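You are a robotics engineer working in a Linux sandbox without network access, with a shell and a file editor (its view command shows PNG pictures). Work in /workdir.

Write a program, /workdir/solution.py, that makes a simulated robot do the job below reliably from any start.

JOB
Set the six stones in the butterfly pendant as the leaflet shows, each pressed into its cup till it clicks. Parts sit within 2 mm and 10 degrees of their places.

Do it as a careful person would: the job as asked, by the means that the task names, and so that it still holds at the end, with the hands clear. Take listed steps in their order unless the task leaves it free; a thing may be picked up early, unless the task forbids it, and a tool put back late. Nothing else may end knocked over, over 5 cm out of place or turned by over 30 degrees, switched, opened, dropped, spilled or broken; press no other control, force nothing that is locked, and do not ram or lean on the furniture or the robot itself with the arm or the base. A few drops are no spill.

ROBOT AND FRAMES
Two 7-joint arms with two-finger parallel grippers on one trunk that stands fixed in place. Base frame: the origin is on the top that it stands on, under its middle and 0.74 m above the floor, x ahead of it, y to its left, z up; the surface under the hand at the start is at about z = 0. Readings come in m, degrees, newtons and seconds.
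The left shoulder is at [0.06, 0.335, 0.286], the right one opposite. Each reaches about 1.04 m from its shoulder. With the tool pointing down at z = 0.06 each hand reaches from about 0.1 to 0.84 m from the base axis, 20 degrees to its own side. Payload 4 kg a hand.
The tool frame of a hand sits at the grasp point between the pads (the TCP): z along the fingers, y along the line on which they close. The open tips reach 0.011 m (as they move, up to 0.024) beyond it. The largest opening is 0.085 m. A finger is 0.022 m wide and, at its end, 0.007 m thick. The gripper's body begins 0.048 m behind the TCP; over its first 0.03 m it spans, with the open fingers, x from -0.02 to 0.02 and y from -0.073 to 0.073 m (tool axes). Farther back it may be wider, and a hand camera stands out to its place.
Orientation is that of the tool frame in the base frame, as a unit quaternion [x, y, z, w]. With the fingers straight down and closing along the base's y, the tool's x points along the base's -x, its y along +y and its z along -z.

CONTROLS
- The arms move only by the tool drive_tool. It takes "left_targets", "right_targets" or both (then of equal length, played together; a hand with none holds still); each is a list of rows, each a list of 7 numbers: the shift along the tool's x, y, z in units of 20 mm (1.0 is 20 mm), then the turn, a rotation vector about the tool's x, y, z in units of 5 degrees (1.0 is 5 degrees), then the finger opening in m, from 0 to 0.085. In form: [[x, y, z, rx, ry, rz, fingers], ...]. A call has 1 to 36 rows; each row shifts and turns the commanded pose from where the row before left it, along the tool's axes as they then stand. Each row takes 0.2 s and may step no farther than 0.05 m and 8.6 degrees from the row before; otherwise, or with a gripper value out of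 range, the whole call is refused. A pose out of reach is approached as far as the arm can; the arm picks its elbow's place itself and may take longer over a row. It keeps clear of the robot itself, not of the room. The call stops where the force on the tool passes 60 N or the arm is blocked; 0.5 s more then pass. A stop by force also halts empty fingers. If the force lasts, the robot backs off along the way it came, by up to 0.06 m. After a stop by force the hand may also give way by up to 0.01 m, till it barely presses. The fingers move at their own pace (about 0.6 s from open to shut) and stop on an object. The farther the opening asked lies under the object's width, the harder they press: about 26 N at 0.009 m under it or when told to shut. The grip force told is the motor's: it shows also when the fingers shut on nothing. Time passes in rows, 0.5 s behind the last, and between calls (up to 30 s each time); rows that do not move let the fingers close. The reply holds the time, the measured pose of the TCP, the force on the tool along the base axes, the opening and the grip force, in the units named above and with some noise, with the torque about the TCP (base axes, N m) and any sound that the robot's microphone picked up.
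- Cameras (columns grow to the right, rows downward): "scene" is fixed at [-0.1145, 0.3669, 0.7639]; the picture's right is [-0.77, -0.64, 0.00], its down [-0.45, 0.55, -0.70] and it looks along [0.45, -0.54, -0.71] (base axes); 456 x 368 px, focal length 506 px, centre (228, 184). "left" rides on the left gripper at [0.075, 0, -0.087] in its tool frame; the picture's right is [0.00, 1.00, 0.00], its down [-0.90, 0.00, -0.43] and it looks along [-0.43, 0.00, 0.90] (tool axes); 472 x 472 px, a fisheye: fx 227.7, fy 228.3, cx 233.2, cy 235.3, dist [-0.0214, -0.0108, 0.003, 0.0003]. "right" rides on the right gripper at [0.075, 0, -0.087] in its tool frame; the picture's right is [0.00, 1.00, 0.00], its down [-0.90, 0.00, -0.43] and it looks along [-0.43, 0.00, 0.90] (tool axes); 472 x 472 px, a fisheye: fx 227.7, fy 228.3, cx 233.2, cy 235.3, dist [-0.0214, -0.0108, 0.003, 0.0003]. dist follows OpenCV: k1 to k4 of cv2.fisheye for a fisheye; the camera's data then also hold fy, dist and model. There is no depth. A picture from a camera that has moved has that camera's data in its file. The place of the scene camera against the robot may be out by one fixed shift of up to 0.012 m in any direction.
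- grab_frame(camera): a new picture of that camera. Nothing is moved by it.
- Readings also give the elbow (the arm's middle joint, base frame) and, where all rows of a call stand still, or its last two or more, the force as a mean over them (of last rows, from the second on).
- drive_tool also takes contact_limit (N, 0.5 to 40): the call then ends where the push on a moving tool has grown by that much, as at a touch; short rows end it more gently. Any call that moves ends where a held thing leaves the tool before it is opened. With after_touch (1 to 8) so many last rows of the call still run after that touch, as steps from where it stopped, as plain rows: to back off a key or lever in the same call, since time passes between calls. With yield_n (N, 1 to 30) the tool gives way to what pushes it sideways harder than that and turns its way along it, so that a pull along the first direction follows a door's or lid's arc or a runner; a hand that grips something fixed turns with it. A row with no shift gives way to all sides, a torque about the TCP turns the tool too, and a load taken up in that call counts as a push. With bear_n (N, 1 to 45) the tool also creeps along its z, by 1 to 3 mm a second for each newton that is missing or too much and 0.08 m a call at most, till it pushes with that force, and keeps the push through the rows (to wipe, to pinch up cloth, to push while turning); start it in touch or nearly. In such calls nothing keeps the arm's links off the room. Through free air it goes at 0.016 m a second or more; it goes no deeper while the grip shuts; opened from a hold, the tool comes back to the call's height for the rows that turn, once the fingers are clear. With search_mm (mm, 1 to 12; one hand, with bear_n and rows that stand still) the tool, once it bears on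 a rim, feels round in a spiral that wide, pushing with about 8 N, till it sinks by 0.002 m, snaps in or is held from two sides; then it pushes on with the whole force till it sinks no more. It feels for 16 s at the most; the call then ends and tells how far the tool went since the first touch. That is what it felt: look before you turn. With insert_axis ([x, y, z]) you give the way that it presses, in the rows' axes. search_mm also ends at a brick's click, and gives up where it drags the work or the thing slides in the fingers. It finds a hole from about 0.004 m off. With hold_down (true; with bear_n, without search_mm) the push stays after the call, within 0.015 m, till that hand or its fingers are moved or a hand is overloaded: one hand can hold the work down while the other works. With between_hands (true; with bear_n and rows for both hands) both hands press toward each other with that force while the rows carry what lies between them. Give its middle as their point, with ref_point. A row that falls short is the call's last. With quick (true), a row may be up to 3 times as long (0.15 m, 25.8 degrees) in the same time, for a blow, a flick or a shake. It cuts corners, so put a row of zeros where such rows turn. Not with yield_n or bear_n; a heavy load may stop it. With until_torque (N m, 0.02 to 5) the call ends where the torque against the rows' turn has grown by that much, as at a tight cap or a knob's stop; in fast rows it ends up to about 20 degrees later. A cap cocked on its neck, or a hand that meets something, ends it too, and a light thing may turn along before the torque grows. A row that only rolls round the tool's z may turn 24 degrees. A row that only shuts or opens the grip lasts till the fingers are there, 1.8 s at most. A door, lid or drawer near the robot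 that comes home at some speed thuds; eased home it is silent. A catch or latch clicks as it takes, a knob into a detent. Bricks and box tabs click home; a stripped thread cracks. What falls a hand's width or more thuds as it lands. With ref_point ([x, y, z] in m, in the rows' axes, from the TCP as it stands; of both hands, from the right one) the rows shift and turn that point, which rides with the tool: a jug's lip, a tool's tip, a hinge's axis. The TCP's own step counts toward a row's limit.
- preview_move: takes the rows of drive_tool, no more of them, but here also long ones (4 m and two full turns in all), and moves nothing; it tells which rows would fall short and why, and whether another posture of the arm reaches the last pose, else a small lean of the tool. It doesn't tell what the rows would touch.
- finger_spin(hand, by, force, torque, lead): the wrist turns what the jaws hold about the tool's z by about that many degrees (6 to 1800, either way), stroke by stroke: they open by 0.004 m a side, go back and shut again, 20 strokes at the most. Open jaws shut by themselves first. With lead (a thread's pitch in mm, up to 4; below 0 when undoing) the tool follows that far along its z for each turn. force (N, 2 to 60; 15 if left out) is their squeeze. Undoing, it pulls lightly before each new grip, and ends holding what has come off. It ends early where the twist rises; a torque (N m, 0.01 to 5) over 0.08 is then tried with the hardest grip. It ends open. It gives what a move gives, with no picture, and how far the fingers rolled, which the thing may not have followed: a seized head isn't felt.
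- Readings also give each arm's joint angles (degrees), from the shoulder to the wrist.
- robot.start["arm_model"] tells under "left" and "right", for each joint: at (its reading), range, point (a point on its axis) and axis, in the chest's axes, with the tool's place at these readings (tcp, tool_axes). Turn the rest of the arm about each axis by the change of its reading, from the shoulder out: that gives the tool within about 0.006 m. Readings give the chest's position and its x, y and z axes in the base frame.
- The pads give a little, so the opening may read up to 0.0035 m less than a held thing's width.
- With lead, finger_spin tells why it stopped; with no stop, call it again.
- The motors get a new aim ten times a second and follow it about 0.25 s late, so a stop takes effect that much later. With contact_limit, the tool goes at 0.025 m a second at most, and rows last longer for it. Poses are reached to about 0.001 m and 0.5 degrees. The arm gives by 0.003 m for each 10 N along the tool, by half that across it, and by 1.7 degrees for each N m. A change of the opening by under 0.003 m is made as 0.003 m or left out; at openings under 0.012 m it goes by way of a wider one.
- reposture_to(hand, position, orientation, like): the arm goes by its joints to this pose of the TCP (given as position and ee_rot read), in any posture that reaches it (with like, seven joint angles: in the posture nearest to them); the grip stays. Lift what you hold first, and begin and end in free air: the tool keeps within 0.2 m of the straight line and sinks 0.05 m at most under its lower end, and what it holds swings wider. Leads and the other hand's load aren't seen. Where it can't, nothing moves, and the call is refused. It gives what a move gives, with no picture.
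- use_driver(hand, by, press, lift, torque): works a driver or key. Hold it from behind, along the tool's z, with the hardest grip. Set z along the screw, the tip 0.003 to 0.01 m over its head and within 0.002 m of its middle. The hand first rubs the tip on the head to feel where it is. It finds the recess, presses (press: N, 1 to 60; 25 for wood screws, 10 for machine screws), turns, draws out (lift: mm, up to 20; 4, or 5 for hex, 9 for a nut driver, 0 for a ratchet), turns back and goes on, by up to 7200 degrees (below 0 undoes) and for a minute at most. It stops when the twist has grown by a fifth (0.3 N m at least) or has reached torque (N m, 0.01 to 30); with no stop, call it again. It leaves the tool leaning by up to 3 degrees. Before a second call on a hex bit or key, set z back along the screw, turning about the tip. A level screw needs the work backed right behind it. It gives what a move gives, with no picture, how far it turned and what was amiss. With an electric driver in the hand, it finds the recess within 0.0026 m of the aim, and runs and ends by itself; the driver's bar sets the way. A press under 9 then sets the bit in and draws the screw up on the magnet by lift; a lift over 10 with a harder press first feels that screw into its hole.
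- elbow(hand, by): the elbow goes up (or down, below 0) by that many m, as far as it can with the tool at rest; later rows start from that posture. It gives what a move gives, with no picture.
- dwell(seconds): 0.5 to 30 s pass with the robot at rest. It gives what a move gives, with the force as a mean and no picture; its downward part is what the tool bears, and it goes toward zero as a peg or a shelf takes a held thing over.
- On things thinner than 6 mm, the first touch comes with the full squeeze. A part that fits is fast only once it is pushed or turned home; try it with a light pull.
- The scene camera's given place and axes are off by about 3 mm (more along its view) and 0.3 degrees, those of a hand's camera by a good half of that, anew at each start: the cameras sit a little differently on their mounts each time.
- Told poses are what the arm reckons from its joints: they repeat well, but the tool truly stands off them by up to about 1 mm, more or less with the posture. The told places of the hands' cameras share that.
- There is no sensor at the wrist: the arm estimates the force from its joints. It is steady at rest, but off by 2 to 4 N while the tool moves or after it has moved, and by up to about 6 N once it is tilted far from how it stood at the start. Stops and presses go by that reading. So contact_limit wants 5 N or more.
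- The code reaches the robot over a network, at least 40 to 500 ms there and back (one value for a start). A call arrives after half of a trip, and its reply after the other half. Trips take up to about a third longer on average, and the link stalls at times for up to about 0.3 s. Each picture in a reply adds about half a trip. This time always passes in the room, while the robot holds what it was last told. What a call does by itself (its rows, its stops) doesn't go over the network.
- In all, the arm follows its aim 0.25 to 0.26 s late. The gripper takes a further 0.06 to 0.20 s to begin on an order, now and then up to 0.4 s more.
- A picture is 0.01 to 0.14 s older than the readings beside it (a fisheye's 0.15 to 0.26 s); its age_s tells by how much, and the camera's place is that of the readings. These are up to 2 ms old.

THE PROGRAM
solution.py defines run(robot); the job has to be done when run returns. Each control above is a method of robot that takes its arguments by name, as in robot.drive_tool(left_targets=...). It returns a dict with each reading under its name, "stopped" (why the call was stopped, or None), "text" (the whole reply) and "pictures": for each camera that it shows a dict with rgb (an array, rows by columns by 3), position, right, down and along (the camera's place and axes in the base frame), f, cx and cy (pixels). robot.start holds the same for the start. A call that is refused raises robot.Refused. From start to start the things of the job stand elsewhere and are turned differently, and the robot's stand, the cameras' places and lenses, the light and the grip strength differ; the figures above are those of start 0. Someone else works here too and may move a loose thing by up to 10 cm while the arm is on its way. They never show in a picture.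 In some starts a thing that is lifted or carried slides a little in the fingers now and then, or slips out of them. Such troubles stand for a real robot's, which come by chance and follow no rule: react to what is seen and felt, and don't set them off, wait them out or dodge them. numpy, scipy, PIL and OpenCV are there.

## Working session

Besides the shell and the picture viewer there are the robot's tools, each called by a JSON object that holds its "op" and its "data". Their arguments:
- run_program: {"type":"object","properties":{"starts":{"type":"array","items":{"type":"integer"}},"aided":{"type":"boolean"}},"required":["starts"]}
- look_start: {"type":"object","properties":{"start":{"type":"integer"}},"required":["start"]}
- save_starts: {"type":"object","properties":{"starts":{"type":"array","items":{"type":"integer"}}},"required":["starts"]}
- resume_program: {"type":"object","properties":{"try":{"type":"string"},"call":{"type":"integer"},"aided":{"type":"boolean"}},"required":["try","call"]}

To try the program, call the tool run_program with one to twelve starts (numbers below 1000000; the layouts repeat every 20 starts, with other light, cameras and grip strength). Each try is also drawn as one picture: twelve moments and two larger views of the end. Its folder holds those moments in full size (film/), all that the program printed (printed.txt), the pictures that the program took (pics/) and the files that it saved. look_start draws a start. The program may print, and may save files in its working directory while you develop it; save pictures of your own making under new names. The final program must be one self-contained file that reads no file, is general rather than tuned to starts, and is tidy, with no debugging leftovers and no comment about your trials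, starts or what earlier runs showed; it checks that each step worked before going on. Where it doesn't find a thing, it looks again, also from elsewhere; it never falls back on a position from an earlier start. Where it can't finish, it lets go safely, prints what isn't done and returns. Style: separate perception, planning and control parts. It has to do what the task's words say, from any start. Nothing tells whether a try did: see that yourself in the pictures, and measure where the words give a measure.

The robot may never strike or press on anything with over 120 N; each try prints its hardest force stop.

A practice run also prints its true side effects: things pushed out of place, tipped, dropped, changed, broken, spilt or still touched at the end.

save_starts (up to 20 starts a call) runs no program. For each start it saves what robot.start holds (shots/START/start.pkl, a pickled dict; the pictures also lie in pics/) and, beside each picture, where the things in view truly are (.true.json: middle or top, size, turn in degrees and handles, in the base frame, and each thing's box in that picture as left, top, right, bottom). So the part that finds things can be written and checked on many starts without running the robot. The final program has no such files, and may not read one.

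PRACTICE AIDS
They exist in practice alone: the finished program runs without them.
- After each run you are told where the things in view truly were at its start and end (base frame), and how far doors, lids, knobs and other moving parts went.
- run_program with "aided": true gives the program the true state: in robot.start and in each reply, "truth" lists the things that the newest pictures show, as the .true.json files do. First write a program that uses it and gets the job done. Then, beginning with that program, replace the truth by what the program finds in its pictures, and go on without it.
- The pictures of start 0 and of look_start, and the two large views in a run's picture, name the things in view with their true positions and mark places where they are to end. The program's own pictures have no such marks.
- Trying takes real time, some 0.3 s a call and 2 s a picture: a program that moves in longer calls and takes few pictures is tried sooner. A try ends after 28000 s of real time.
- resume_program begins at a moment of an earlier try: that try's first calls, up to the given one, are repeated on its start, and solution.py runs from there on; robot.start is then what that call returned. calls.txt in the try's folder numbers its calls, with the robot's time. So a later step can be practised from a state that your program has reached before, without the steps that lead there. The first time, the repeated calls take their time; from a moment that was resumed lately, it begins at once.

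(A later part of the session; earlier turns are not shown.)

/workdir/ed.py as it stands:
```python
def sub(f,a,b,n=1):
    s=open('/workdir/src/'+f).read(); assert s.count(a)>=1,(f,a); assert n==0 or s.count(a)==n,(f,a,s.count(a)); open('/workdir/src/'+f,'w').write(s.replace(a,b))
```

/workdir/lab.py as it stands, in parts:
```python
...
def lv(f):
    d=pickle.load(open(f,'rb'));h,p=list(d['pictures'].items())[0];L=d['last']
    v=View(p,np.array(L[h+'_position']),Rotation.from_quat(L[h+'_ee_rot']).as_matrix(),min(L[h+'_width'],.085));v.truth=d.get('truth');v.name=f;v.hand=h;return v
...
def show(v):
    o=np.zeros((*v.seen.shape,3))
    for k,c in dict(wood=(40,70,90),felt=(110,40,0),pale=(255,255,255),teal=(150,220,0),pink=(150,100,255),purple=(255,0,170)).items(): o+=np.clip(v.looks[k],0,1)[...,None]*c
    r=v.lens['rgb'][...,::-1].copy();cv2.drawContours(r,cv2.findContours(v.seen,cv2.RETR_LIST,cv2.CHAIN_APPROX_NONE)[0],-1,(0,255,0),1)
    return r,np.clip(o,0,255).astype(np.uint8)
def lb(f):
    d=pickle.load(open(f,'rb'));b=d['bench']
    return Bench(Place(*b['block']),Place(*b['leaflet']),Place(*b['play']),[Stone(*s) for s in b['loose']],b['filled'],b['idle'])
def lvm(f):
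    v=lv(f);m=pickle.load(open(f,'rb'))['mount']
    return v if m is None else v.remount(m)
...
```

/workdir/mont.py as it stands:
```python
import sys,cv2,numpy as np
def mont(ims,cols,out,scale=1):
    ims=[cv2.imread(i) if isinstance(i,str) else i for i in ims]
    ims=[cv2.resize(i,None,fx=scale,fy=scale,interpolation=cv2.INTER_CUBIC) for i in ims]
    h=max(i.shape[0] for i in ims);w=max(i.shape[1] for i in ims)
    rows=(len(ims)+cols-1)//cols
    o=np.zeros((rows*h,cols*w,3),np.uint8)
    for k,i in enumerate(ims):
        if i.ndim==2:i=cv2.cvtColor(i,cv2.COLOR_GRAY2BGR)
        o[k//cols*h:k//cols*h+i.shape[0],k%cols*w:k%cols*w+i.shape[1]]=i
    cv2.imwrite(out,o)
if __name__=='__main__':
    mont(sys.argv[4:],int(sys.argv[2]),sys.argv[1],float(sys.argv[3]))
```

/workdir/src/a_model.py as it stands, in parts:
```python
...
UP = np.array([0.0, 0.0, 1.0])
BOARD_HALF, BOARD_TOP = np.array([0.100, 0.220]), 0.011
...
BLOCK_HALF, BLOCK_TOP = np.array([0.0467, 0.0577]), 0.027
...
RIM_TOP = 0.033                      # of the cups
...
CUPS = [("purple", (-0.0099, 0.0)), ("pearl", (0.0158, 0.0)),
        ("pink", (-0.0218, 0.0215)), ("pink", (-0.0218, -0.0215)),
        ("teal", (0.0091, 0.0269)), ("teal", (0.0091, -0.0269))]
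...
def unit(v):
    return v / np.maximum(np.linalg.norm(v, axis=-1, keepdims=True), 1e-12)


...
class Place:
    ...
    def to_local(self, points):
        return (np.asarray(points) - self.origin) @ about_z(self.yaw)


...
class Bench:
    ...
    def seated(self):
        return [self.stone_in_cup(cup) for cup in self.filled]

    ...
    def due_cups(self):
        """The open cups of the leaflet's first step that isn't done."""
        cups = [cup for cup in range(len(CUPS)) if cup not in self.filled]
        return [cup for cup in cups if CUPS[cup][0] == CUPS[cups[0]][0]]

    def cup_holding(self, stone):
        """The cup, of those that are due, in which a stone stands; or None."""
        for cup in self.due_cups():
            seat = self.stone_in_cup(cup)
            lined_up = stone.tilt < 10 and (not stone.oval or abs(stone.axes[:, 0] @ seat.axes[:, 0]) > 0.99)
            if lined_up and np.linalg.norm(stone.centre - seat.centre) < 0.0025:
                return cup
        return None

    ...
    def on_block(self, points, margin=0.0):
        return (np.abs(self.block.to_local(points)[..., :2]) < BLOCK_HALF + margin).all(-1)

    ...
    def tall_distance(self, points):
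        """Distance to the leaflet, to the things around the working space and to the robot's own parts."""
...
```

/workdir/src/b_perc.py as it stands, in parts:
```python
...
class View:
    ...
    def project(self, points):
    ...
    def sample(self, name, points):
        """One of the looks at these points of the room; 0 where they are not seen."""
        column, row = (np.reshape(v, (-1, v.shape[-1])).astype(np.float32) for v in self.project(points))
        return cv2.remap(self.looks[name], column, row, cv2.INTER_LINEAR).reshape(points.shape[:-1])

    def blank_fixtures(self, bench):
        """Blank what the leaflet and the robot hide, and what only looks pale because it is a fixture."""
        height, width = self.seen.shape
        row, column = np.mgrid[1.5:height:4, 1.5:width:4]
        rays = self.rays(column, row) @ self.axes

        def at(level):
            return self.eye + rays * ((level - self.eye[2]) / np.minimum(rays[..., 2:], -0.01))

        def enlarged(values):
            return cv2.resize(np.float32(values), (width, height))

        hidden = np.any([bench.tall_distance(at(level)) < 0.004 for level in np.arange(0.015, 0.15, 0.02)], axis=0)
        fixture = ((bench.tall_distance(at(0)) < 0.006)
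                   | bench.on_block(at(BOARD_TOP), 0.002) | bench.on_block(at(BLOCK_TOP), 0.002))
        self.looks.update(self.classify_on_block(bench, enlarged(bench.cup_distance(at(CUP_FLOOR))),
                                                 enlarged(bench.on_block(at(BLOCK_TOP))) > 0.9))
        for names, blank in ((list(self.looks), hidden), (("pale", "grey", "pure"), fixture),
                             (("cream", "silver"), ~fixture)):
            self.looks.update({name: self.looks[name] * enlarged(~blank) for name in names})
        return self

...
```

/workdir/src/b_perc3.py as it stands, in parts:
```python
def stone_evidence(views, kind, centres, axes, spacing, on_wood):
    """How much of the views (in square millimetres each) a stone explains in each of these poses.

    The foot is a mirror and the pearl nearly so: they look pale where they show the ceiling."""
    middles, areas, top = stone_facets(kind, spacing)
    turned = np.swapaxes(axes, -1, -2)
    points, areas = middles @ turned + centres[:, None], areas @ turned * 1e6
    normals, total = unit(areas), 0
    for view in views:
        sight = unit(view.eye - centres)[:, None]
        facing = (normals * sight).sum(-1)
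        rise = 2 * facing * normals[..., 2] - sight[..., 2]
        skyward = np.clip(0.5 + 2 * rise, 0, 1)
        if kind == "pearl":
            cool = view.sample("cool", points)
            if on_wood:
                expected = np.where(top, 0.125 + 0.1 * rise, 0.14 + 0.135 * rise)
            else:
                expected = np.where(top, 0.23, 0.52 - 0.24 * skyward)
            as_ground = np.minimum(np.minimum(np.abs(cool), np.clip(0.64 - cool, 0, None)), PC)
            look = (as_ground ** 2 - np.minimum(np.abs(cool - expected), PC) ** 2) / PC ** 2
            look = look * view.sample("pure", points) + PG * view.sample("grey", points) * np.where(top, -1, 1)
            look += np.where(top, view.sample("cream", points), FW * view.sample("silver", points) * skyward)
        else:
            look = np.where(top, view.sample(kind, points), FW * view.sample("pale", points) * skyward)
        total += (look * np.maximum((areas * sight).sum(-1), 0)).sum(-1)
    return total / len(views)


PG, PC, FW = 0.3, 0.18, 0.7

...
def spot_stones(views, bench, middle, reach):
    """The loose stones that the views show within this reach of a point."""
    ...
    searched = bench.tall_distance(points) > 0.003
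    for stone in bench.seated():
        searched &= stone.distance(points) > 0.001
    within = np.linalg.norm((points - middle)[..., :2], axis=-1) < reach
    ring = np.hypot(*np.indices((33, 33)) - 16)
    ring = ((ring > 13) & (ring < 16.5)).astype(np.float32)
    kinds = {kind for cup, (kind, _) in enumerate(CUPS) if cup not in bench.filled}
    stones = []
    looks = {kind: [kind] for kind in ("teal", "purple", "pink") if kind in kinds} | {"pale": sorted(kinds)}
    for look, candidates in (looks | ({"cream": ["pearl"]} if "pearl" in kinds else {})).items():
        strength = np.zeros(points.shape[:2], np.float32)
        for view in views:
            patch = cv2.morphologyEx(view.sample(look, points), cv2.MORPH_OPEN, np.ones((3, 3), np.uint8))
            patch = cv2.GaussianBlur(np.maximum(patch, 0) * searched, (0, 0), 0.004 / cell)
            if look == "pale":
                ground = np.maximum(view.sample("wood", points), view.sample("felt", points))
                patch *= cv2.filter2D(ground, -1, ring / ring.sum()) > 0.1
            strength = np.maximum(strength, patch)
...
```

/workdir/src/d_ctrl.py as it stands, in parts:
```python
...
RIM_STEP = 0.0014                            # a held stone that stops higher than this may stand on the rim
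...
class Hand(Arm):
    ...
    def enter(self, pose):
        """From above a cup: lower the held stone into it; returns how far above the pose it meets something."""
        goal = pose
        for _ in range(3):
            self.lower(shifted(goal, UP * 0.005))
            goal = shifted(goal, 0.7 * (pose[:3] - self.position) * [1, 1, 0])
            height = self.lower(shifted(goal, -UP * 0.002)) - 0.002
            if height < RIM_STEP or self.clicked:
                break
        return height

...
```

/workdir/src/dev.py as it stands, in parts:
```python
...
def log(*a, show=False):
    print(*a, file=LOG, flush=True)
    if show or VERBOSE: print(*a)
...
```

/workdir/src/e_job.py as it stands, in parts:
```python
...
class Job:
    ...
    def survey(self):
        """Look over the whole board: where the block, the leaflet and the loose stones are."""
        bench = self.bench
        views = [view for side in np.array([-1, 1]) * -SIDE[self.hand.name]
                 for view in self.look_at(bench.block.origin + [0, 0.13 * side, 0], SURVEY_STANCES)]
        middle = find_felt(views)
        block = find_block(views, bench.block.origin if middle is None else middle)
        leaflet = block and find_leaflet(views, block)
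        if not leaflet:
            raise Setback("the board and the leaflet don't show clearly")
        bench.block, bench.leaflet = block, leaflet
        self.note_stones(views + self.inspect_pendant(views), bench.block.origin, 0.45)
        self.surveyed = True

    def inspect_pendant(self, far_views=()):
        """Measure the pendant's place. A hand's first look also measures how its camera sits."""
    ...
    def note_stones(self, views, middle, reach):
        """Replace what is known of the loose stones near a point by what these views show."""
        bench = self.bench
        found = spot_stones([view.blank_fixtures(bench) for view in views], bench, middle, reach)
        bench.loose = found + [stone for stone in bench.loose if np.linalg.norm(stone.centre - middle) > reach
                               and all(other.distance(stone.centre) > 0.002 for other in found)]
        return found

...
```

{"op": "run_program", "data": {"starts": [1,2,9,8], "aided": true}}

```text
start 1: the program ran to its end; ended at 5895 s after 3269 calls; force stops 0; side effects: none; picture: runs/018_start1/film.png
truly, at the start (base frame, m): purple oval stone middle [0.303, -0.072, 0.017], turned -10.0 degrees; cream pearl stone middle [0.147, 0.066, 0.017], turned 3.0 degrees; teal wing stone middle [0.245, -0.037, 0.017], turned -144.0 degrees; teal wing stone middle [0.315, 0.038, 0.017], turned 91.0 degrees; pink wing stone middle [0.197, 0.253, 0.017], turned 111.0 degrees; pink wing stone middle [0.232, -0.247, 0.006], turned -127.0 degrees; pendant leaflet middle [0.473, -0.017, 0.133], turned -82.0 degrees; butterfly pendant middle [0.236, 0.035, 0.03], turned -90.0 degrees; blue project board middle [0.23, 0.035, 0.016], turned -90.0 degrees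; blue thread cone middle [0.607, 0.355, 0.038], turned 90.0 degrees; brass wire reel middle [0.595, -0.345, 0.015], turned 90.0 degrees; orange thread cone middle [0.59, 0.413, 0.038], turned 90.0 degrees
truly, at the end (base frame, m): purple oval stone middle [0.225, 0.036, 0.036], turned -90.0 degrees; cream pearl stone middle [0.25, 0.036, 0.036], turned 164.0 degrees; teal wing stone middle [0.245, -0.037, 0.017], turned -144.0 degrees; teal wing stone middle [0.315, 0.038, 0.017], turned 91.0 degrees; pink wing stone middle [0.213, 0.014, 0.036], turned 160.0 degrees; pink wing stone middle [0.211, 0.056, 0.036], turned -68.0 degrees; beeswax cake middle [0.485, 0.56, 0.007], turned 90.0 degrees; steel bench block middle [0.48, -0.51, 0.01], turned 98.0 degrees; silver wire reel middle [0.58, -0.43, 0.015], turned 90.0 degrees; orange thread cone middle [0.59, 0.413, 0.038], turned 90.0 degrees; ribbon reel middle [0.58, 0.555, 0.011], turned 90.0 degrees; green thread cone middle [0.605, 0.47, 0.038], turned 90.0 degrees; brass wire reel middle [0.595, -0.345, 0.015], turned 90.0 degrees; copper wire reel middle [0.59, -0.515, 0.015], turned 90.0 degrees
Looking again: the purple stone is no longer in the fingers.
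DROP purple t=291 [([-12, 28, 39], 0)]
Looking again: test drop.
take purple r at [222.7, 63.8, 38.5] tilt 0 yaw/pitch [351.6, 0.0] put 0 along 0.0 skew 0 cost 8.7
DROP pearl t=585 [([101, -113, 6], 90)]
Looking again: test drop.
== nudge t=671
Looking again: the right hand can't get at the pearl stone.
== nudge t=827
Looking again: the left hand can't get at the pearl stone.
take pearl r at [336.1, -78.2, 6.0] tilt 90 yaw/pitch [180.0, 8.0] put 8 along -7.5 skew 0 cost 39.2
take pearl r at [284.9, -99.8, 17.0] tilt 90 yaw/pitch [96.7, 0.0] put 72 along -7.5 skew 0 cost 15.2
DROP pearl t=1270 [([29, -150, 17], 90)]
Looking again: test drop.
take pearl r at [262.5, -115.7, 17.0] tilt 90 yaw/pitch [241.2, 0.0] put 72 along -7.5 skew 0 cost 14.8
DROP pink t=1664 [([-32, 23, 39], 0)]
Looking again: test drop.
take pink r at [202.3, 58.9, 38.5] tilt 0 yaw/pitch [340.0, 0.0] put 0 along 0.0 skew 0 cost 8.6
DROP pink t=2152 [([-5, 110, 17], 180)]
Looking again: test drop.
take pink l at [229.0, 144.8, 16.5] tilt 180 yaw/pitch [60.0, -16.0] put 72 along -2.5 skew 0 cost 21.1
take pink r at [235.5, 186.8, 20.0] tilt 90 yaw/pitch [16.1, 0.0] put 72 along -5.0 skew 0 cost 11.8
enter pink w0.0 [[0.4, 0.7, 6.3], [-0.1, -0.6, 6.2], [0.0, -0.2, 6.2]]
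Looking again: the pink stone is no longer in the fingers.
== search t=2802
Looking again: no pink stone is in sight.
== search t=3028
Looking again: the pink stone isn't where it was.
== search t=3237
Looking again: no pink stone is in sight.
== search t=3484
Looking again: no pink stone is in sight.
== search t=3714
Looking again: the pink stone isn't where it was.
== search t=3907
Looking again: no pink stone is in sight.
== search t=4156
Looking again: the pink stone isn't where it was.
== search t=4339
Looking again: the pink stone isn't where it was.
== search t=4554
Looking again: no pink stone is in sight.
== search t=4800
Looking again: the pink stone isn't where it was.
== search t=4990
Looking again: no pink stone is in sight.
== search t=5238
Looking again: no pink stone is in sight.
== search t=5461
Looking again: no pink stone is in sight.
== search t=5705
Looking again: the pink stone isn't where it was.
Not set: pink, teal, teal.
pur0.2 14N pea-0.3 15N pin0.0 17N pin6.2
end t=5895 cpu=397 elbow gap 0.096@153

start 2: the program ran to its end; ended at 4267 s after 2433 calls; force stops 0; side effects: none; picture: runs/018_start2/film.png
truly, at the start (base frame, m): purple oval stone middle [0.406, 0.185, 0.017], turned 88.0 degrees; cream pearl stone middle [0.243, -0.006, 0.017], turned -177.0 degrees; teal wing stone middle [0.398, -0.133, 0.017], turned -158.0 degrees; teal wing stone middle [0.382, -0.068, 0.017], turned 33.0 degrees; pink wing stone middle [0.253, 0.059, 0.017], turned -98.0 degrees; pink wing stone middle [0.178, -0.165, 0.006], turned 7.0 degrees; butterfly pendant middle [0.336, 0.035, 0.03], turned -90.0 degrees; pendant leaflet middle [0.566, 0.027, 0.133], turned -88.0 degrees; blue project board middle [0.33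, 0.035, 0.016], turned -90.0 degrees
truly, at the end (base frame, m): purple oval stone middle [0.325, 0.034, 0.036], turned 89.0 degrees; cream pearl stone middle [0.351, 0.034, 0.036], turned -131.0 degrees; teal wing stone middle [0.33, 0.092, 0.033], turned -126.0 degrees; teal wing stone middle [0.345, 0.007, 0.036], turned 37.0 degrees; pink wing stone middle [0.313, 0.056, 0.036], turned 21.0 degrees; pink wing stone middle [0.314, 0.013, 0.036], turned 15.0 degrees; steel bench block middle [0.58, -0.51, 0.01], turned 98.0 degrees; silver wire reel middle [0.68, -0.43, 0.015], turned 90.0 degrees; orange thread cone middle [0.69, 0.413, 0.038], turned 90.0 degrees; green thread cone middle [0.705, 0.47, 0.038], turned 90.0 degrees; brass wire reel middle [0.695, -0.345, 0.015], turned 90.0 degrees
Looking again: the purple stone isn't where it was.
DROP purple t=240 [([-11, -1, 37], 24)]
Looking again: test drop.
take purple r at [323.7, 34.3, 37.3] tilt 23 yaw/pitch [93.6, 0.0] put -16 along 0.0 skew 5 cost 15.5
DROP pearl t=563 [([71, -9, 17], 0)]
Looking again: test drop.
DROP pearl t=673 [([15, 1, 37], 0)]
Looking again: test drop.
== search t=714
take pearl r at [349.7, 35.3, 38.3] tilt 19 yaw/pitch [217.8, 0.0] put 16 along -7.5 skew 0 cost 10.9
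DROP pink t=1035 [([-42, -160, 17], 180)]
Looking again: test drop.
take pink r at [292.9, -125.1, 16.5] tilt 180 yaw/pitch [300.0, -16.0] put 72 along -2.5 skew 0 cost 20.8
take pink r at [331.0, -135.5, 20.0] tilt 90 yaw/pitch [269.0, 0.0] put 72 along -5.0 skew 0 cost 12.1
DROP pink t=1675 [([-23, -22, 37], 0)]
Looking again: test drop.
DROP teal t=1897 [([8, 27, 37], 0)]
Looking again: test drop.
take teal l at [345.1, 62.2, 38.5] tilt 0 yaw/pitch [60.0, 0.0] put 0 along 2.5 skew 0 cost 9.3
DROP teal t=2225 [([-6, 57, 33], 180)]
Looking again: test drop.
== search t=2258
Looking again: the teal stone isn't where it was.
== search t=2360
Looking again: the teal stone isn't where it was.
== search t=2462
Looking again: the teal stone isn't where it was.
== search t=2564
Looking again: the teal stone isn't where it was.
== search t=2664
Looking again: the teal stone isn't where it was.
== search t=2764
Looking again: the teal stone isn't where it was.
== search t=2865
Looking again: the teal stone isn't where it was.
== search t=2968
Looking again: no teal stone is in sight.
== search t=3181
Looking again: the teal stone isn't where it was.
== search t=3281
Looking again: the teal stone isn't where it was.
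== search t=3383
Looking again: the teal stone isn't where it was.
== search t=3483
Looking again: the teal stone isn't where it was.
== search t=3585
Looking again: the teal stone isn't where it was.
== search t=3686
Looking again: the teal stone isn't where it was.
== search t=3788
Looking again: the teal stone isn't where it was.
== search t=3888
Looking again: the teal stone isn't where it was.
== search t=3992
Looking again: the teal stone isn't where it was.
== search t=4093
Looking again: the teal stone isn't where it was.
== search t=4194
Looking again: the teal stone isn't where it was.
Not set: teal.
pur-0.1 17N pea0.5 14N pin0.4 15N 17N tea0.3 19N! 18N
end t=4267 cpu=317 elbow gap 0.082@1217

start 9: the program ran to its end; ended at 4813 s after 2213 calls; force stops 0; side effects: none; picture: runs/018_start9/film.png
truly, at the start (base frame, m): purple oval stone middle [0.372, -0.157, 0.017], turned -139.0 degrees; cream pearl stone middle [0.302, -0.058, 0.017], turned -9.0 degrees; teal wing stone middle [0.409, -0.037, 0.017], turned 132.0 degrees; teal wing stone middle [0.395, 0.059, 0.017], turned -121.0 degrees; pink wing stone middle [0.234, 0.063, 0.017], turned 3.0 degrees; pink wing stone middle [0.156, -0.144, 0.006], turned -57.0 degrees; butterfly pendant middle [0.336, 0.035, 0.03], turned -90.0 degrees; pendant leaflet middle [0.595, 0.094, 0.133], turned -95.0 degrees; blue project board middle [0.33, 0.035, 0.016], turned -90.0 degrees
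truly, at the end (base frame, m): purple oval stone middle [0.326, 0.035, 0.036], turned -91.0 degrees; cream pearl stone middle [0.351, 0.035, 0.036], turned 109.0 degrees; teal wing stone middle [0.336, 0.053, 0.039], turned 90.0 degrees; teal wing stone middle [0.395, 0.059, 0.017], turned -121.0 degrees; pink wing stone middle [0.314, 0.013, 0.036], turned 44.0 degrees; pink wing stone middle [0.314, 0.056, 0.036], turned -2.0 degrees; steel bench block middle [0.58, -0.51, 0.01], turned 98.0 degrees; silver wire reel middle [0.68, -0.43, 0.015], turned 90.0 degrees; brass wire reel middle [0.695, -0.345, 0.015], turned 90.0 degrees; copper wire reel middle [0.69, -0.515, 0.015], turned 90.0 degrees
in: test drop.
take purple r at [315.7, 58.6, 38.5] tilt 0 yaw/pitch [9.1, 0.0] put 0 along 0.0 skew 0 cost 8.6
DROP pearl t=484 [([-7, -14, 37], 27)]
Looking again: test drop.
take pearl r at [328.1, 20.4, 35.8] tilt 0 yaw/pitch [90.0, 0.0] put 0 along -5.0 skew 0 cost 12.0
DROP pearl t=738 [([9, 9, 38], 78)]
Looking again: test drop.
Looking again: the pearl stone isn't where it was.
take pearl r at [341.5, 44.4, 39.0] tilt 90 yaw/pitch [260.0, 0.0] put 0 along -7.5 skew 11 cost 43.9
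take pearl r at [328.5, 134.8, 17.0] tilt 90 yaw/pitch [164.1, 0.0] put 72 along -7.5 skew 0 cost 15.0
DROP pink t=1321 [([-21, 22, 37], 0)]
Looking again: test drop.
take pink r at [313.4, 57.0, 38.5] tilt 0 yaw/pitch [300.0, 0.0] put 0 along 0.0 skew 0 cost 8.7
DROP pink t=1784 [([-22, 22, 37], 0)]
Looking again: test drop.
take pink l at [313.5, 57.5, 38.5] tilt 0 yaw/pitch [270.0, 0.0] put 0 along 0.0 skew 0 cost 8.7
DROP teal t=2113 [([1, 19, 39], 0)]
Looking again: test drop.
== nudge t=2207
Looking again: the left hand can't get at the teal stone.
== nudge t=2358
Looking again: the right hand can't get at the teal stone.
== nudge t=2500
Looking again: the left hand can't get at the teal stone.
== nudge t=2631
Looking again: the right hand can't get at the teal stone.
== nudge t=2771
Looking again: the left hand can't get at the teal stone.
== nudge t=2912
Looking again: the right hand can't get at the teal stone.
== nudge t=3049
Looking again: the left hand can't get at the teal stone.
== nudge t=3192
Looking again: the right hand can't get at the teal stone.
== nudge t=3332
Looking again: the left hand can't get at the teal stone.
== nudge t=3474
Looking again: the right hand can't get at the teal stone.
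== nudge t=3616
Looking again: the left hand can't get at the teal stone.
== nudge t=3756
Looking again: the right hand can't get at the teal stone.
== nudge t=3893
Looking again: the left hand can't get at the teal stone.
== nudge t=4047
Looking again: the right hand can't get at the teal stone.
== nudge t=4182
Looking again: the left hand can't get at the teal stone.
== nudge t=4337
Looking again: the right hand can't get at the teal stone.
== nudge t=4478
Looking again: the left hand can't get at the teal stone.
== nudge t=4619
Looking again: the right hand can't get at the teal stone.
== nudge t=4754
Looking again: the left hand can't get at the teal stone.
Not set: teal, teal.
pur1.0 14N pea-0.0 14N pin0.1 16N pin0.2 15N
end t=4813 cpu=1129 elbow gap 0.105@1096

start 8: the program ran to its end; ended at 2552 s after 1265 calls; force stops 0; side effects: none; picture: runs/018_start8/film.png
truly, at the start (base frame, m): purple oval stone middle [0.402, -0.034, 0.017], turned 120.0 degrees; cream pearl stone middle [0.263, 0.063, 0.017], turned -84.0 degrees; teal wing stone middle [0.323, 0.185, 0.017], turned -59.0 degrees; teal wing stone middle [0.406, 0.115, 0.017], turned -61.0 degrees; pink wing stone middle [0.233, 0.098, 0.017], turned 115.0 degrees; pink wing stone middle [0.31, -0.148, 0.006], turned -71.0 degrees; pendant leaflet middle [0.583, 0.106, 0.133], turned -84.0 degrees; butterfly pendant middle [0.336, 0.085, 0.03], turned -90.0 degrees; blue project board middle [0.33, 0.085, 0.016], turned -90.0 degrees; orange thread cone middle [0.69, 0.463, 0.038], turned 90.0 degrees; blue thread cone middle [0.707, 0.405, 0.038], turned 90.0 degrees; beeswax cake middle [0.585, 0.61, 0.007], turned 90.0 degrees; green thread cone middle [0.705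, 0.52, 0.038], turned 90.0 degrees; brass wire reel middle [0.695, -0.295, 0.015], turned 90.0 degrees
truly, at the end (base frame, m): purple oval stone middle [0.325, 0.085, 0.036], turned 90.0 degrees; cream pearl stone middle [0.35, 0.085, 0.037], turned -63.0 degrees; teal wing stone middle [0.323, 0.185, 0.017], turned -59.0 degrees; teal wing stone middle [0.406, 0.115, 0.017], turned -61.0 degrees; pink wing stone middle [0.233, 0.098, 0.017], turned 115.0 degrees; pink wing stone middle [0.235, -0.169, 0.006], turned -70.0 degrees; beeswax cake middle [0.585, 0.61, 0.007], turned 90.0 degrees; steel bench block middle [0.58, -0.46, 0.01], turned 98.0 degrees; silver wire reel middle [0.68, -0.38, 0.015], turned 90.0 degrees; orange thread cone middle [0.69, 0.463, 0.038], turned 90.0 degrees; green thread cone middle [0.705, 0.52, 0.038], turned 90.0 degrees; brass wire reel middle [0.695, -0.295, 0.015], turned 90.0 degrees; blue thread cone middle [0.707, 0.405, 0.038], turned 90.0 degrees
DROP purple t=153 [([-13, -2, 37], 12)]
Looking again: test drop.
take purple r at [321.6, 85.1, 37.5] tilt 10 yaw/pitch [0.0, 0.0] put -4 along 0.0 skew 8 cost 12.1
Looking again: the pearl stone is no longer in the fingers.
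DROP pearl t=622 [([14, -1, 37], 0)]
Looking again: test drop.
Looking again: the pearl stone isn't where it was.
== search t=742
== nudge t=825
Looking again: the right hand can't get at the pearl stone.
== search t=899
== nudge t=967
Looking again: the left hand can't get at the pearl stone.
Looking again: the pearl stone isn't where it was.
Looking again: the pearl stone isn't where it was.
== search t=1216
Looking again: the pearl stone isn't where it was.
Looking again: the pearl stone isn't where it was.
Looking again: the pearl stone isn't where it was.
Looking again: the pearl stone isn't where it was.
Looking again: the pearl stone isn't where it was.
== search t=1665
== nudge t=1725
Looking again: the right hand can't get at the pearl stone.
Looking again: the pearl stone isn't where it was.
Looking again: the pearl stone isn't where it was.
== search t=1994
== nudge t=2065
Looking again: the left hand can't get at the pearl stone.
== nudge t=2194
Looking again: the right hand can't get at the pearl stone.
Looking again: the pearl stone isn't where it was.
Looking again: the pearl stone isn't where it was.
== search t=2447
== nudge t=2524
Looking again: the left hand can't get at the pearl stone.
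Not set: pearl, pink, pink, teal, teal.
pur0.4 16N
end t=2552 cpu=512 elbow gap 0.108@2035
```

```bash
cd /workdir && cat > t30.py <<'E'
from lab import *
def groups(r,pat):
    G=[]
    for f in sorted(glob.glob(f'{r}/snap_*{pat}*'),key=lambda f:int(f.split('snap_')[1].split('_')[0])):
        n=int(f.split('snap_')[1].split('_')[0])
        if G and n==G[-1][-1][0]+1 and len(G[-1])<3: G[-1].append((n,f))
        else: G.append([(n,f)])
    return [[f for _,f in g] for g in G]
def loose_truth(f,kind):
    b=lb(f);T=[t for t in lv(f).truth if kind in t['name'] and all(np.linalg.norm(t['centre']-s.centre)>.0015 for s in b.seated())]
    return min(T,key=lambda t:np.linalg.norm(t['centre']-b.block.origin)) if T else None
if __name__=='__main__':
  ims=[]
  for r,k in (('runs/018_start1','pink'),('runs/018_start2','teal'),('runs/018_start9','teal'),('runs/018_start8','pearl')):
    G=groups(r,'examine'+k)
    for g in G[-2:]:
        t=loose_truth(g[0],k);c=np.array(t['centre']);b=lb(g[0]);V=[lvm(f).blank_fixtures(b) for f in g]
        b.loose=[s for s in b.loose if np.linalg.norm(s.centre-c)>.02]
        spot_stones.log.clear();R=spot_stones(V,b,c,.045)
        print(r,t['centre'],t['tilt'],b.block.to_local(c),[(s.kind,np.round((s.centre-c)*1e3,1).tolist(),round(s.tilt)) for s in R],[(l[0],l[2],l[4]) for l in spot_stones.log])
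        for v in V:
            x,y=v.project(c);x0,y0=int(x)-55,int(y)-55
            ims.append(cv2.resize(v.lens['rgb'][max(y0,0):y0+110,max(x0,0):x0+110,::-1],(240,240),interpolation=cv2.INTER_CUBIC))
  mont(ims,6,'v/a.png')
E
python3 t30.py
```

```text
runs/018_start1 [0.211, 0.056, 0.036] 174 [-0.0234  0.0206  0.036 ] [] [('pink', 0.25, 0.0)]
runs/018_start1 [0.211, 0.056, 0.036] 174 [-0.0234  0.0207  0.036 ] [] [('pink', 0.24, 0.0)]
runs/018_start2 [0.33, 0.092, 0.033] 180 [-0.0063  0.0572  0.033 ] [] [('pale', 0.93, -0.03), ('pale', 0.85, 0.19)]
runs/018_start2 [0.33, 0.092, 0.033] 180 [-0.0062  0.057   0.033 ] [] [('pale', 0.94, -0.02), ('pale', 0.86, 0.18)]
runs/018_start9 [0.336, 0.053, 0.039] 0 [0.0011 0.0177 0.039 ] [('teal', [-0.4, 0.0, -0.5], 0)] [('teal', 0.97, 0.75), ('teal', 0.71, 0.75)]
runs/018_start9 [0.336, 0.053, 0.039] 0 [0.0006 0.0179 0.039 ] [('teal', [0.2, -0.2, -0.5], 0)] [('teal', 0.97, 0.74), ('teal', 0.82, 0.74)]
runs/018_start8 [0.35, 0.085, 0.037] 0 [ 0.0152 -0.0005  0.037 ] [] []
runs/018_start8 [0.35, 0.085, 0.037] 0 [ 0.0153 -0.0003  0.037 ] [] [('cream', 0.2, 0.74)]
```

View /workdir/v/a.png

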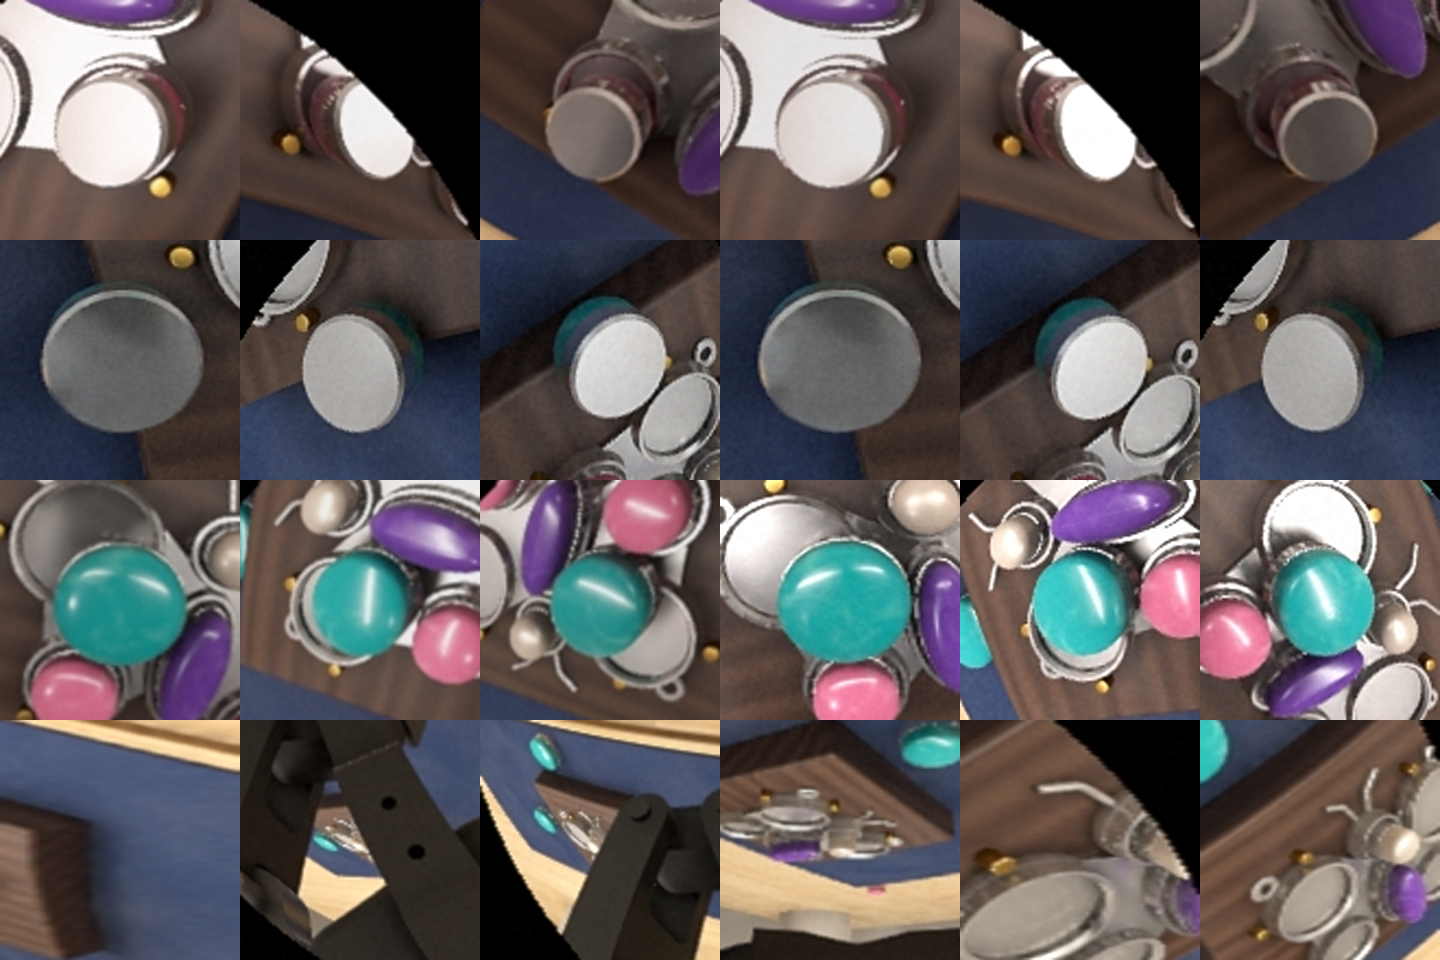

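```bash
cd /workdir && awk '/DROP pearl/{p=1} p' runs/018_start8/log.txt | grep -E '^(spotted|== (search|nudge|examine|survey))' | head -16 | python3 -c "
import sys,ast
for l in sys.stdin:
    if l.startswith('spotted'):
        i=l.index('] [')+1;a=ast.literal_eval(l[8:i]);b=ast.literal_eval(l[i+1:])
        print([x for x in a if x[0]=='pearl'],[x for x in b if x[0] in('pale','cream')])
    else: print(l.strip())
"; python3 - <<'E'
from t30 import *
ims=[]
for g in groups('runs/018_start8','examinepearl')[3:6]:
    for f in g: ims+=[cv2.resize(x,(330,330)) for x in show(lvm(f).blank_fixtures(lb(f)))[:1]]
    print(g[0],[(s.kind,s.centre) for s in lb(g[0]).loose if s.kind=='pearl'])
mont(ims,5,'v/a.png')
E
```

```text
== survey t=622
[('pearl', [500.1, 338.5, 6.0], 90), ('pearl', [466.9, 302.0, 6.0], 90)] [('pale', [0.502, 0.338, 0.008], 0.84, 'pearl', 0.82), ('pale', [0.332, 0.346, 0.008], 0.56, None, 0.08), ('pale', [0.446, 0.101, 0.008], 0.55, None, -0.02), ('pale', [0.446, 0.082, 0.008], 0.49, None, 0.0), ('pale', [0.398, 0.293, 0.019], 0.48, None, -0.14), ('pale', [0.401, 0.323, 0.008], 0.3, None, 0.13), ('pale', [0.445, 0.166, 0.008], 0.27, None, -0.0), ('cream', [0.461, 0.302, 0.008], 0.81, 'pearl', 0.46), ('cream', [0.461, 0.275, 0.008], 0.71, None, 0.46), ('cream', [0.467, 0.244, 0.008], 0.61, None, 0.39), ('cream', [0.473, 0.196, 0.008], 0.57, None, 0.37), ('cream', [0.478, 0.166, 0.008], 0.53, None, 0.23), ('cream', [0.487, 0.083, 0.008], 0.48, None, 0.23), ('cream', [0.485, 0.104, 0.008], 0.46, None, 0.32), ('cream', [0.538, 0.367, 0.008], 0.34, None, 0.32), ('cream', [0.1, 0.007, 0.008], 0.3, None, 0.13)]
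== examine t=660
[] []
== survey t=696
[('pearl', [467.5, 302.3, 6.0], 90)] [('pale', [0.503, 0.341, 0.008], 0.63, None, 0.71), ('pale', [0.526, 0.36, 0.008], 0.44, None, 0.71), ('pale', [0.448, 0.074, 0.008], 0.35, None, -0.01), ('pale', [0.446, 0.138, 0.008], 0.34, None, 0.03), ('pale', [0.334, 0.323, 0.008], 0.32, None, 0.04), ('pale', [0.4, 0.323, 0.008], 0.31, None, 0.12), ('pale', [0.422, 0.194, 0.019], 0.29, None, -0.13), ('pale', [0.398, 0.299, 0.019], 0.27, None, -0.18), ('pale', [0.446, 0.107, 0.008], 0.26, None, -0.04), ('pale', [0.446, 0.174, 0.008], 0.21, None, -0.03), ('cream', [0.463, 0.305, 0.008], 0.77, 'pearl', 0.45), ('cream', [0.466, 0.239, 0.008], 0.68, None, 0.39), ('cream', [0.464, 0.263, 0.008], 0.61, None, 0.39), ('cream', [0.476, 0.173, 0.008], 0.53, None, 0.24), ('cream', [0.487, 0.107, 0.008], 0.37, None, 0.31), ('cream', [0.49, 0.078, 0.008], 0.34, None, 0.31), ('cream', [0.095, 0.014, 0.008], 0.28, None, 0.1), ('cream', [0.35, 0.084, 0.041], 0.19, None, 0.07)]
== search t=742
[] []
[('pearl', [466.7, 303.4, 6.0], 90), ('pearl', [468.7, 285.5, 6.0], 90), ('pearl', [470.9, 262.8, 6.0], 90), ('pearl', [474.6, 230.7, 6.0], 90), ('pearl', [485.3, 138.3, 6.0], 90), ('pearl', [483.5, 150.3, 5.5], 0), ('pearl', [493.1, 64.4, 5.5], 0)] [('cream', [0.465, 0.304, 0.008], 0.67, 'pearl', 0.89), ('cream', [0.466, 0.284, 0.008], 0.62, 'pearl', 0.89), ('cream', [0.468, 0.271, 0.008], 0.62, 'pearl', 0.88), ('cream', [0.472, 0.23, 0.008], 0.58, 'pearl', 0.68), ('cream', [0.474, 0.208, 0.008], 0.56, None, 0.68), ('cream', [0.483, 0.131, 0.008], 0.5, 'pearl', 0.61), ('cream', [0.48, 0.154, 0.008], 0.5, 'pearl', 0.62), ('cream', [0.484, 0.113, 0.008], 0.47, None, 0.62), ('cream', [0.49, 0.07, 0.008], 0.38, 'pearl', 0.57)]
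== examine t=777
[('pearl', [488.9, 119.6, 6.0], 90)] [('cream', [0.484, 0.12, 0.008], 0.48, 'pearl', 0.43), ('cream', [0.482, 0.137, 0.008], 0.47, None, 0.43)]
== nudge t=825
== survey t=854
[] [('pale', [-0.043, -0.107, 0.008], 0.62, None, 0.78), ('pale', [0.447, 0.088, 0.008], 0.27, None, 0.78), ('cream', [0.534, -0.153, 0.008], 0.88, None, 0.78), ('cream', [0.534, -0.228, 0.008], 0.87, None, 0.78), ('cream', [0.534, -0.171, 0.008], 0.85, None, 0.78), ('cream', [0.536, -0.194, 0.008], 0.81, None, 0.35), ('cream', [0.098, 0.013, 0.008], 0.57, None, 0.35), ('cream', [0.473, 0.187, 0.008], 0.56, None, 0.24), ('cream', [0.503, -0.108, 0.008], 0.56, None, 0.24), ('cream', [0.474, 0.162, 0.008], 0.52, None, 0.32), ('cream', [0.098, -0.002, 0.008], 0.52, None, 0.32), ('cream', [0.081, 0.033, 0.008], 0.43, None, 0.32)]
== search t=899
[] []
runs/018_start8/snap_059_examinepearl_right.pkl [('pearl', array([0.4667, 0.3034, 0.006 ])), ('pearl', array([0.4687, 0.2855, 0.006 ])), ('pearl', array([0.4709, 0.2628, 0.006 ])), ('pearl', array([0.4746, 0.2307, 0.006 ])), ('pearl', array([0.4853, 0.1383, 0.006 ])), ('pearl', array([0.4835, 0.1503, 0.0055])), ('pearl', array([0.4931, 0.0644, 0.0055]))]
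runs/018_start8/snap_071_examinepearl_left.pkl [('pearl', array([0.4727, 0.2433, 0.006 ])), ('pearl', array([0.4721, 0.2532, 0.006 ])), ('pearl', array([0.4699, 0.2732, 0.006 ])), ('pearl', array([0.469 , 0.2892, 0.006 ])), ('pearl', array([0.4894, 0.0945, 0.006 ]))]
runs/018_start8/snap_078_examinepearl_right.pkl [('pearl', array([0.3507, 0.0858, 0.0358])), ('pearl', array([0.4953, 0.1031, 0.006 ])), ('pearl', array([0.4847, 0.2034, 0.006 ])), ('pearl', array([0.4741, 0.3015, 0.006 ]))]
```

View /workdir/v/a.png

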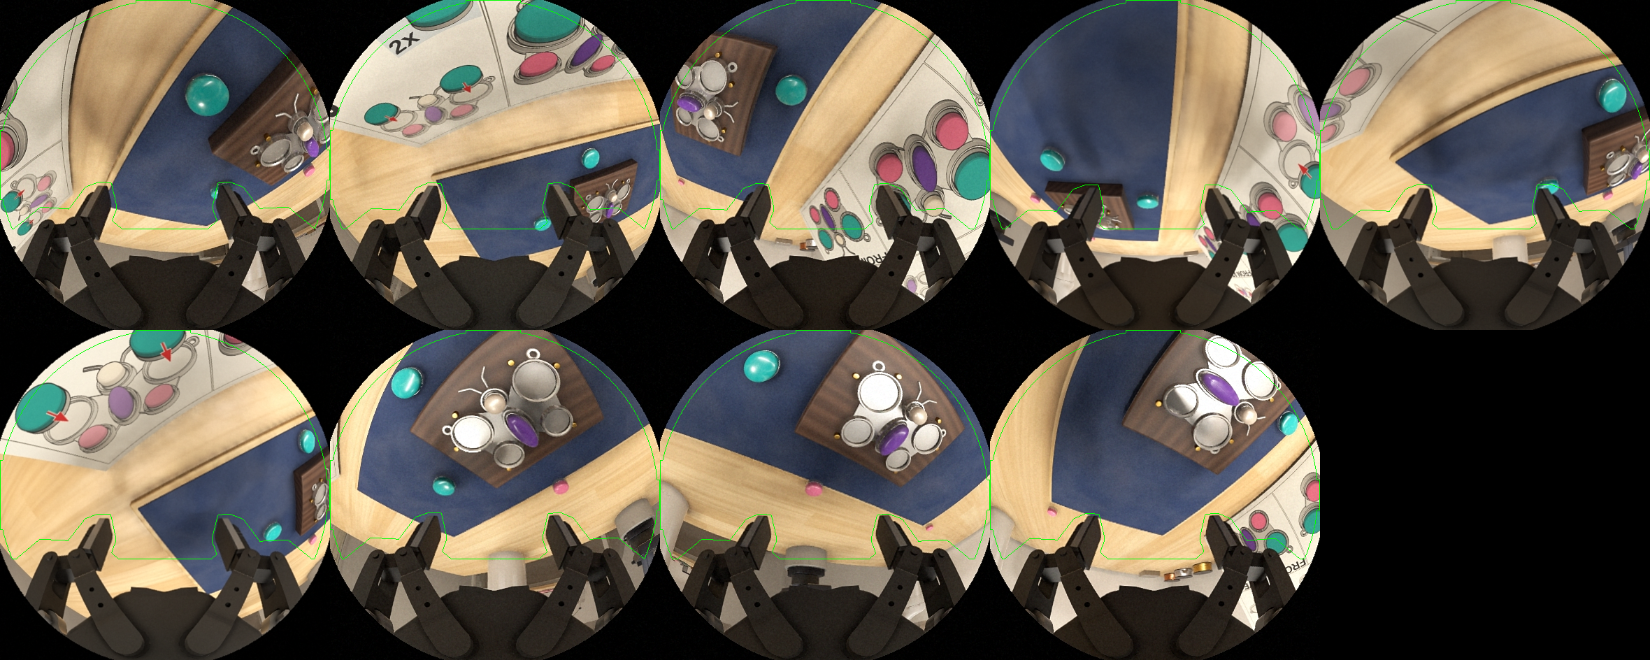

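```bash
cd /workdir && python3 - <<'E'
from ed import sub
sub('b_perc.py','''        fixture = ((bench.tall_distance(at(0)) < 0.006)
                   | bench.on_block(at(BOARD_TOP), 0.002) | bench.on_block(at(BLOCK_TOP), 0.002))
''','''        block = bench.on_block(at(BOARD_TOP), 0.002) | bench.on_block(at(BLOCK_TOP), 0.002)
        fixture = block | (bench.tall_distance(at(0)) < 0.006)
''')
sub('b_perc.py','(("cream", "silver"), ~fixture)','(("cream", "silver"), ~block)')
sub('b_perc3.py','''            look += np.where(top, view.sample("cream", points), FW * view.sample("silver", points) * skyward)
        else:
            look = np.where(top, view.sample(kind, points), FW * view.sample("pale", points) * skyward)
''','''            look += np.where(top, view.sample("cream", points), 0)
        else:
            look = np.where(top, view.sample(kind, points), FW * view.sample("pale", points) * skyward)
        look += np.where(top, 0, FW * view.sample("silver", points) * skyward)
        look = np.where(sunk, np.maximum(look, 0) * SW, look)
''')
sub('b_perc3.py','''    normals, total = unit(areas), 0
''','''    normals, total = unit(areas), 0
    sunk = (centres[:, 2:] > BLOCK_TOP + 0.007) & (points[..., 2] < RIM_TOP + SH)
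''')
sub('b_perc3.py','PG, PC, FW = 0.3, 0.18, 0.7','PG, PC, FW, SW, SH = 0.3, 0.18, 0.7, 0.5, 0.001')
sub('b_perc3.py','''| {"pale": sorted(kinds)}
''','''| {"pale": sorted(kinds), "silver": sorted(kinds)}
''')
sub('e_job.py','''        self.note_stones(views + self.inspect_pendant(views), bench.block.origin, 0.45)''','''        near_views = self.inspect_pendant(views)
        self.note_stones(views, bench.block.origin, 0.45)
        self.note_stones(views + near_views, bench.block.origin, 0.075)''')
sub('d_ctrl.py','if height < RIM_STEP or self.clicked:','if height < RIM_STEP or self.clicked or not self.loaded:')
sub('a_model.py','np.linalg.norm(stone.centre - seat.centre) < 0.0025','np.linalg.norm((stone.centre - seat.centre) * [1, 1, 0.5]) < 0.0025')
E
cat > t31.py <<'E'
from t30 import *
# loose stones on or by the block: close views and survey views
seen=set()
for r in sorted(glob.glob(sys.argv[1])):
  for pat in ('examine','inspect'):
    for g in groups(r,pat):
        b=lb(g[0])
        if len(g)<2 or not b.due_cups(): continue
        k=CUPS[b.due_cups()[0]][0];t=loose_truth(g[0],k)
        if t is None or not b.on_block(np.array(t['centre']),.006): continue
        c=np.array(t['centre'])-UP*.0005
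        if pat=='examine' and (np.linalg.norm(lv(g[0]).eye-c)>.135 or k not in g[0]): continue
        key=(r,pat,k,lv(g[0]).hand,t['tilt']//5,*np.round(c*300))
        if key in seen: continue
        seen.add(key)
        V=[lvm(f).blank_fixtures(b) for f in g];b.loose=[s for s in b.loose if np.linalg.norm(s.centre-c)>.02 and s.kind!='pearl']
        spot_stones.log.clear();R=spot_stones(V,b,*((c,.045) if pat=='examine' else (b.block.origin,.075)))
        print(r[9:],pat[:3],k,np.round(b.block.to_local(c)*1e3).astype(int),t['tilt'],[(s.kind[:3],np.round((s.centre-c)*1e3,1).tolist(),round(s.tilt)) for s in R if s.centre[2]>.025 or s.kind==k and np.linalg.norm(s.centre-c)<.03],[(l[0][:3],l[2],l[4]) for l in spot_stones.log if np.linalg.norm(l[1][:2]-c[:2])<.02])
E
python3 t31.py 'runs/018_start*'
```

```text
start1 exa purple [-12  28  39] 0 [('pur', [-0.3, 0.8, 0.0], 0)] [('pur', 0.66, 0.57)]
start1 exa pink [-31  24  38] 0 [('pin', [-0.7, -0.1, 0.0], 0)] [('pin', 0.88, 0.83)]
start1 exa pink [-23  20  36] 174 [] []
start1 ins purple [-13  28  38] 0 [('pur', [-0.5, 1.7, -2.7], 0)] [('pur', 0.7, 0.76)]
start1 ins pink [-33  24  38] 0 [('pin', [-0.8, 0.4, 0.0], 0)] [('pin', 0.84, 0.95)]
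start1 ins pink [-21 -23  36] 0 [] []
start1 ins pink [-24  21  36] 174 [] []
start1 ins pink [-21 -22  36] 0 [] []
start2 exa purple [-11  -1  36] 24 [('pur', [-0.3, 0.3, 0.8], 22)] [('pur', 0.8, 0.75)]
start2 exa pearl [15  1 36] 0 [('pea', [-0.3, -0.7, 2.0], 0)] [('cre', 0.33, 0.53)]
start2 exa pink [-23 -22  36] 0 [('pin', [0.6, -0.3, -0.7], 0)] [('pin', 0.81, 0.81)]
start2 exa teal [ 8 27 36] 0 [('tea', [1.1, 0.2, 2.0], 0)] [('tea', 0.97, 0.74)]
start2 exa teal [-6 57 32] 180 [('tea', [1.7, 0.2, 0.0], 180)] [('pal', 0.83, 0.43)]
start2 ins purple [-11   0  36] 24 [('pur', [0.0, 1.0, 2.0], 0)] [('pur', 0.83, 0.9)]
start2 ins pearl [15  2 36] 0 [('pea', [0.0, -0.5, 2.0], 0)] [('cre', 0.25, 0.37)]
start2 ins pink [-21  25  36] 0 [] [('pin', 0.4, 0.61)]
start2 ins teal [ 7 26 36] 0 [('tea', [1.0, 0.5, -0.7], 0)] [('tea', 0.98, 0.91)]
start2 ins teal [-7 57 32] 180 [('tea', [0.9, 7.8, -16.0], 180), ('tea', [1.4, 0.0, 1.5], 174)] [('pal', 0.93, 0.47), ('sil', 0.84, 0.57)]
start2 ins teal [  9 -29  36] 0 [('tea', [-13.5, 85.1, -1.5], 173)] []
start8 exa purple [-13  -2  36] 12 [('pur', [-0.4, 1.1, 0.9], 9)] [('pur', 0.67, 0.6)]
start8 exa pearl [15 -1 36] 0 [] [('cre', 0.34, 0.6)]
start8 ins purple [-13  -2  36] 12 [('pur', [-0.2, 1.7, -0.7], 0)] [('pur', 0.68, 0.76)]
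start8 ins pearl [14  0 36] 0 [] []
start8 ins pearl [14 -2 37] 0 [] []
start9 exa purple [-18  23  37] 4 [('pur', [-0.3, 0.6, 1.0], 0)] [('pur', 0.76, 0.63)]
start9 exa pearl [ -7 -14  36] 27 [('pea', [0.1, -0.6, -0.7], 0)] [('cre', 0.43, 0.46)]
start9 exa pearl [ 8  9 38] 78 [('pea', [-1.5, 0.4, 1.5], 90)] [('cre', 0.47, 0.33)]
start9 exa pink [-21  22  36] 0 [('pin', [-0.6, 0.0, 2.0], 0)] [('pin', 0.81, 0.79)]
start9 exa pink [-21  22  36] 0 [('pin', [-0.5, 0.5, 2.0], 0)] [('pin', 0.8, 0.77)]
start9 exa teal [ 1 18 38] 0 [('tea', [0.4, 0.1, 0.0], 0)] [('tea', 0.97, 0.74)]
start9 exa teal [ 1 18 38] 0 [('tea', [-0.3, -0.0, 0.0], 0)] [('tea', 0.97, 0.74)]
start9 ins purple [-20  22  37] 4 [('pur', [-0.8, 1.1, -1.7], 0)] [('pur', 0.8, 0.83)]
start9 ins pearl [ -8 -15  36] 27 [('pea', [0.4, -0.8, -0.7], 0)] [('cre', 0.57, 0.7)]
start9 ins pearl [ 7  7 38] 78 [('pea', [0.5, 0.8, -5.0], 0)] [('cre', 0.5, 0.53)]
start9 ins pink [-21  20  36] 0 [('pin', [-0.4, -0.4, 2.0], 0)] [('pin', 0.82, 0.86)]
start9 ins pink [-20 -22  35] 0 [] []
start9 ins pink [-23  22  36] 0 [('pin', [-0.2, 0.9, -0.7], 0)] [('pin', 0.72, 0.84)]
start9 ins teal [ 0 17 38] 0 [('tea', [0.7, 0.3, 0.0], 0)] [('tea', 0.96, 0.84)]
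start9 ins teal [ 0 16 38] 0 [('tea', [-0.1, -0.3, 0.0], 0)] [('tea', 0.94, 0.83)]
```

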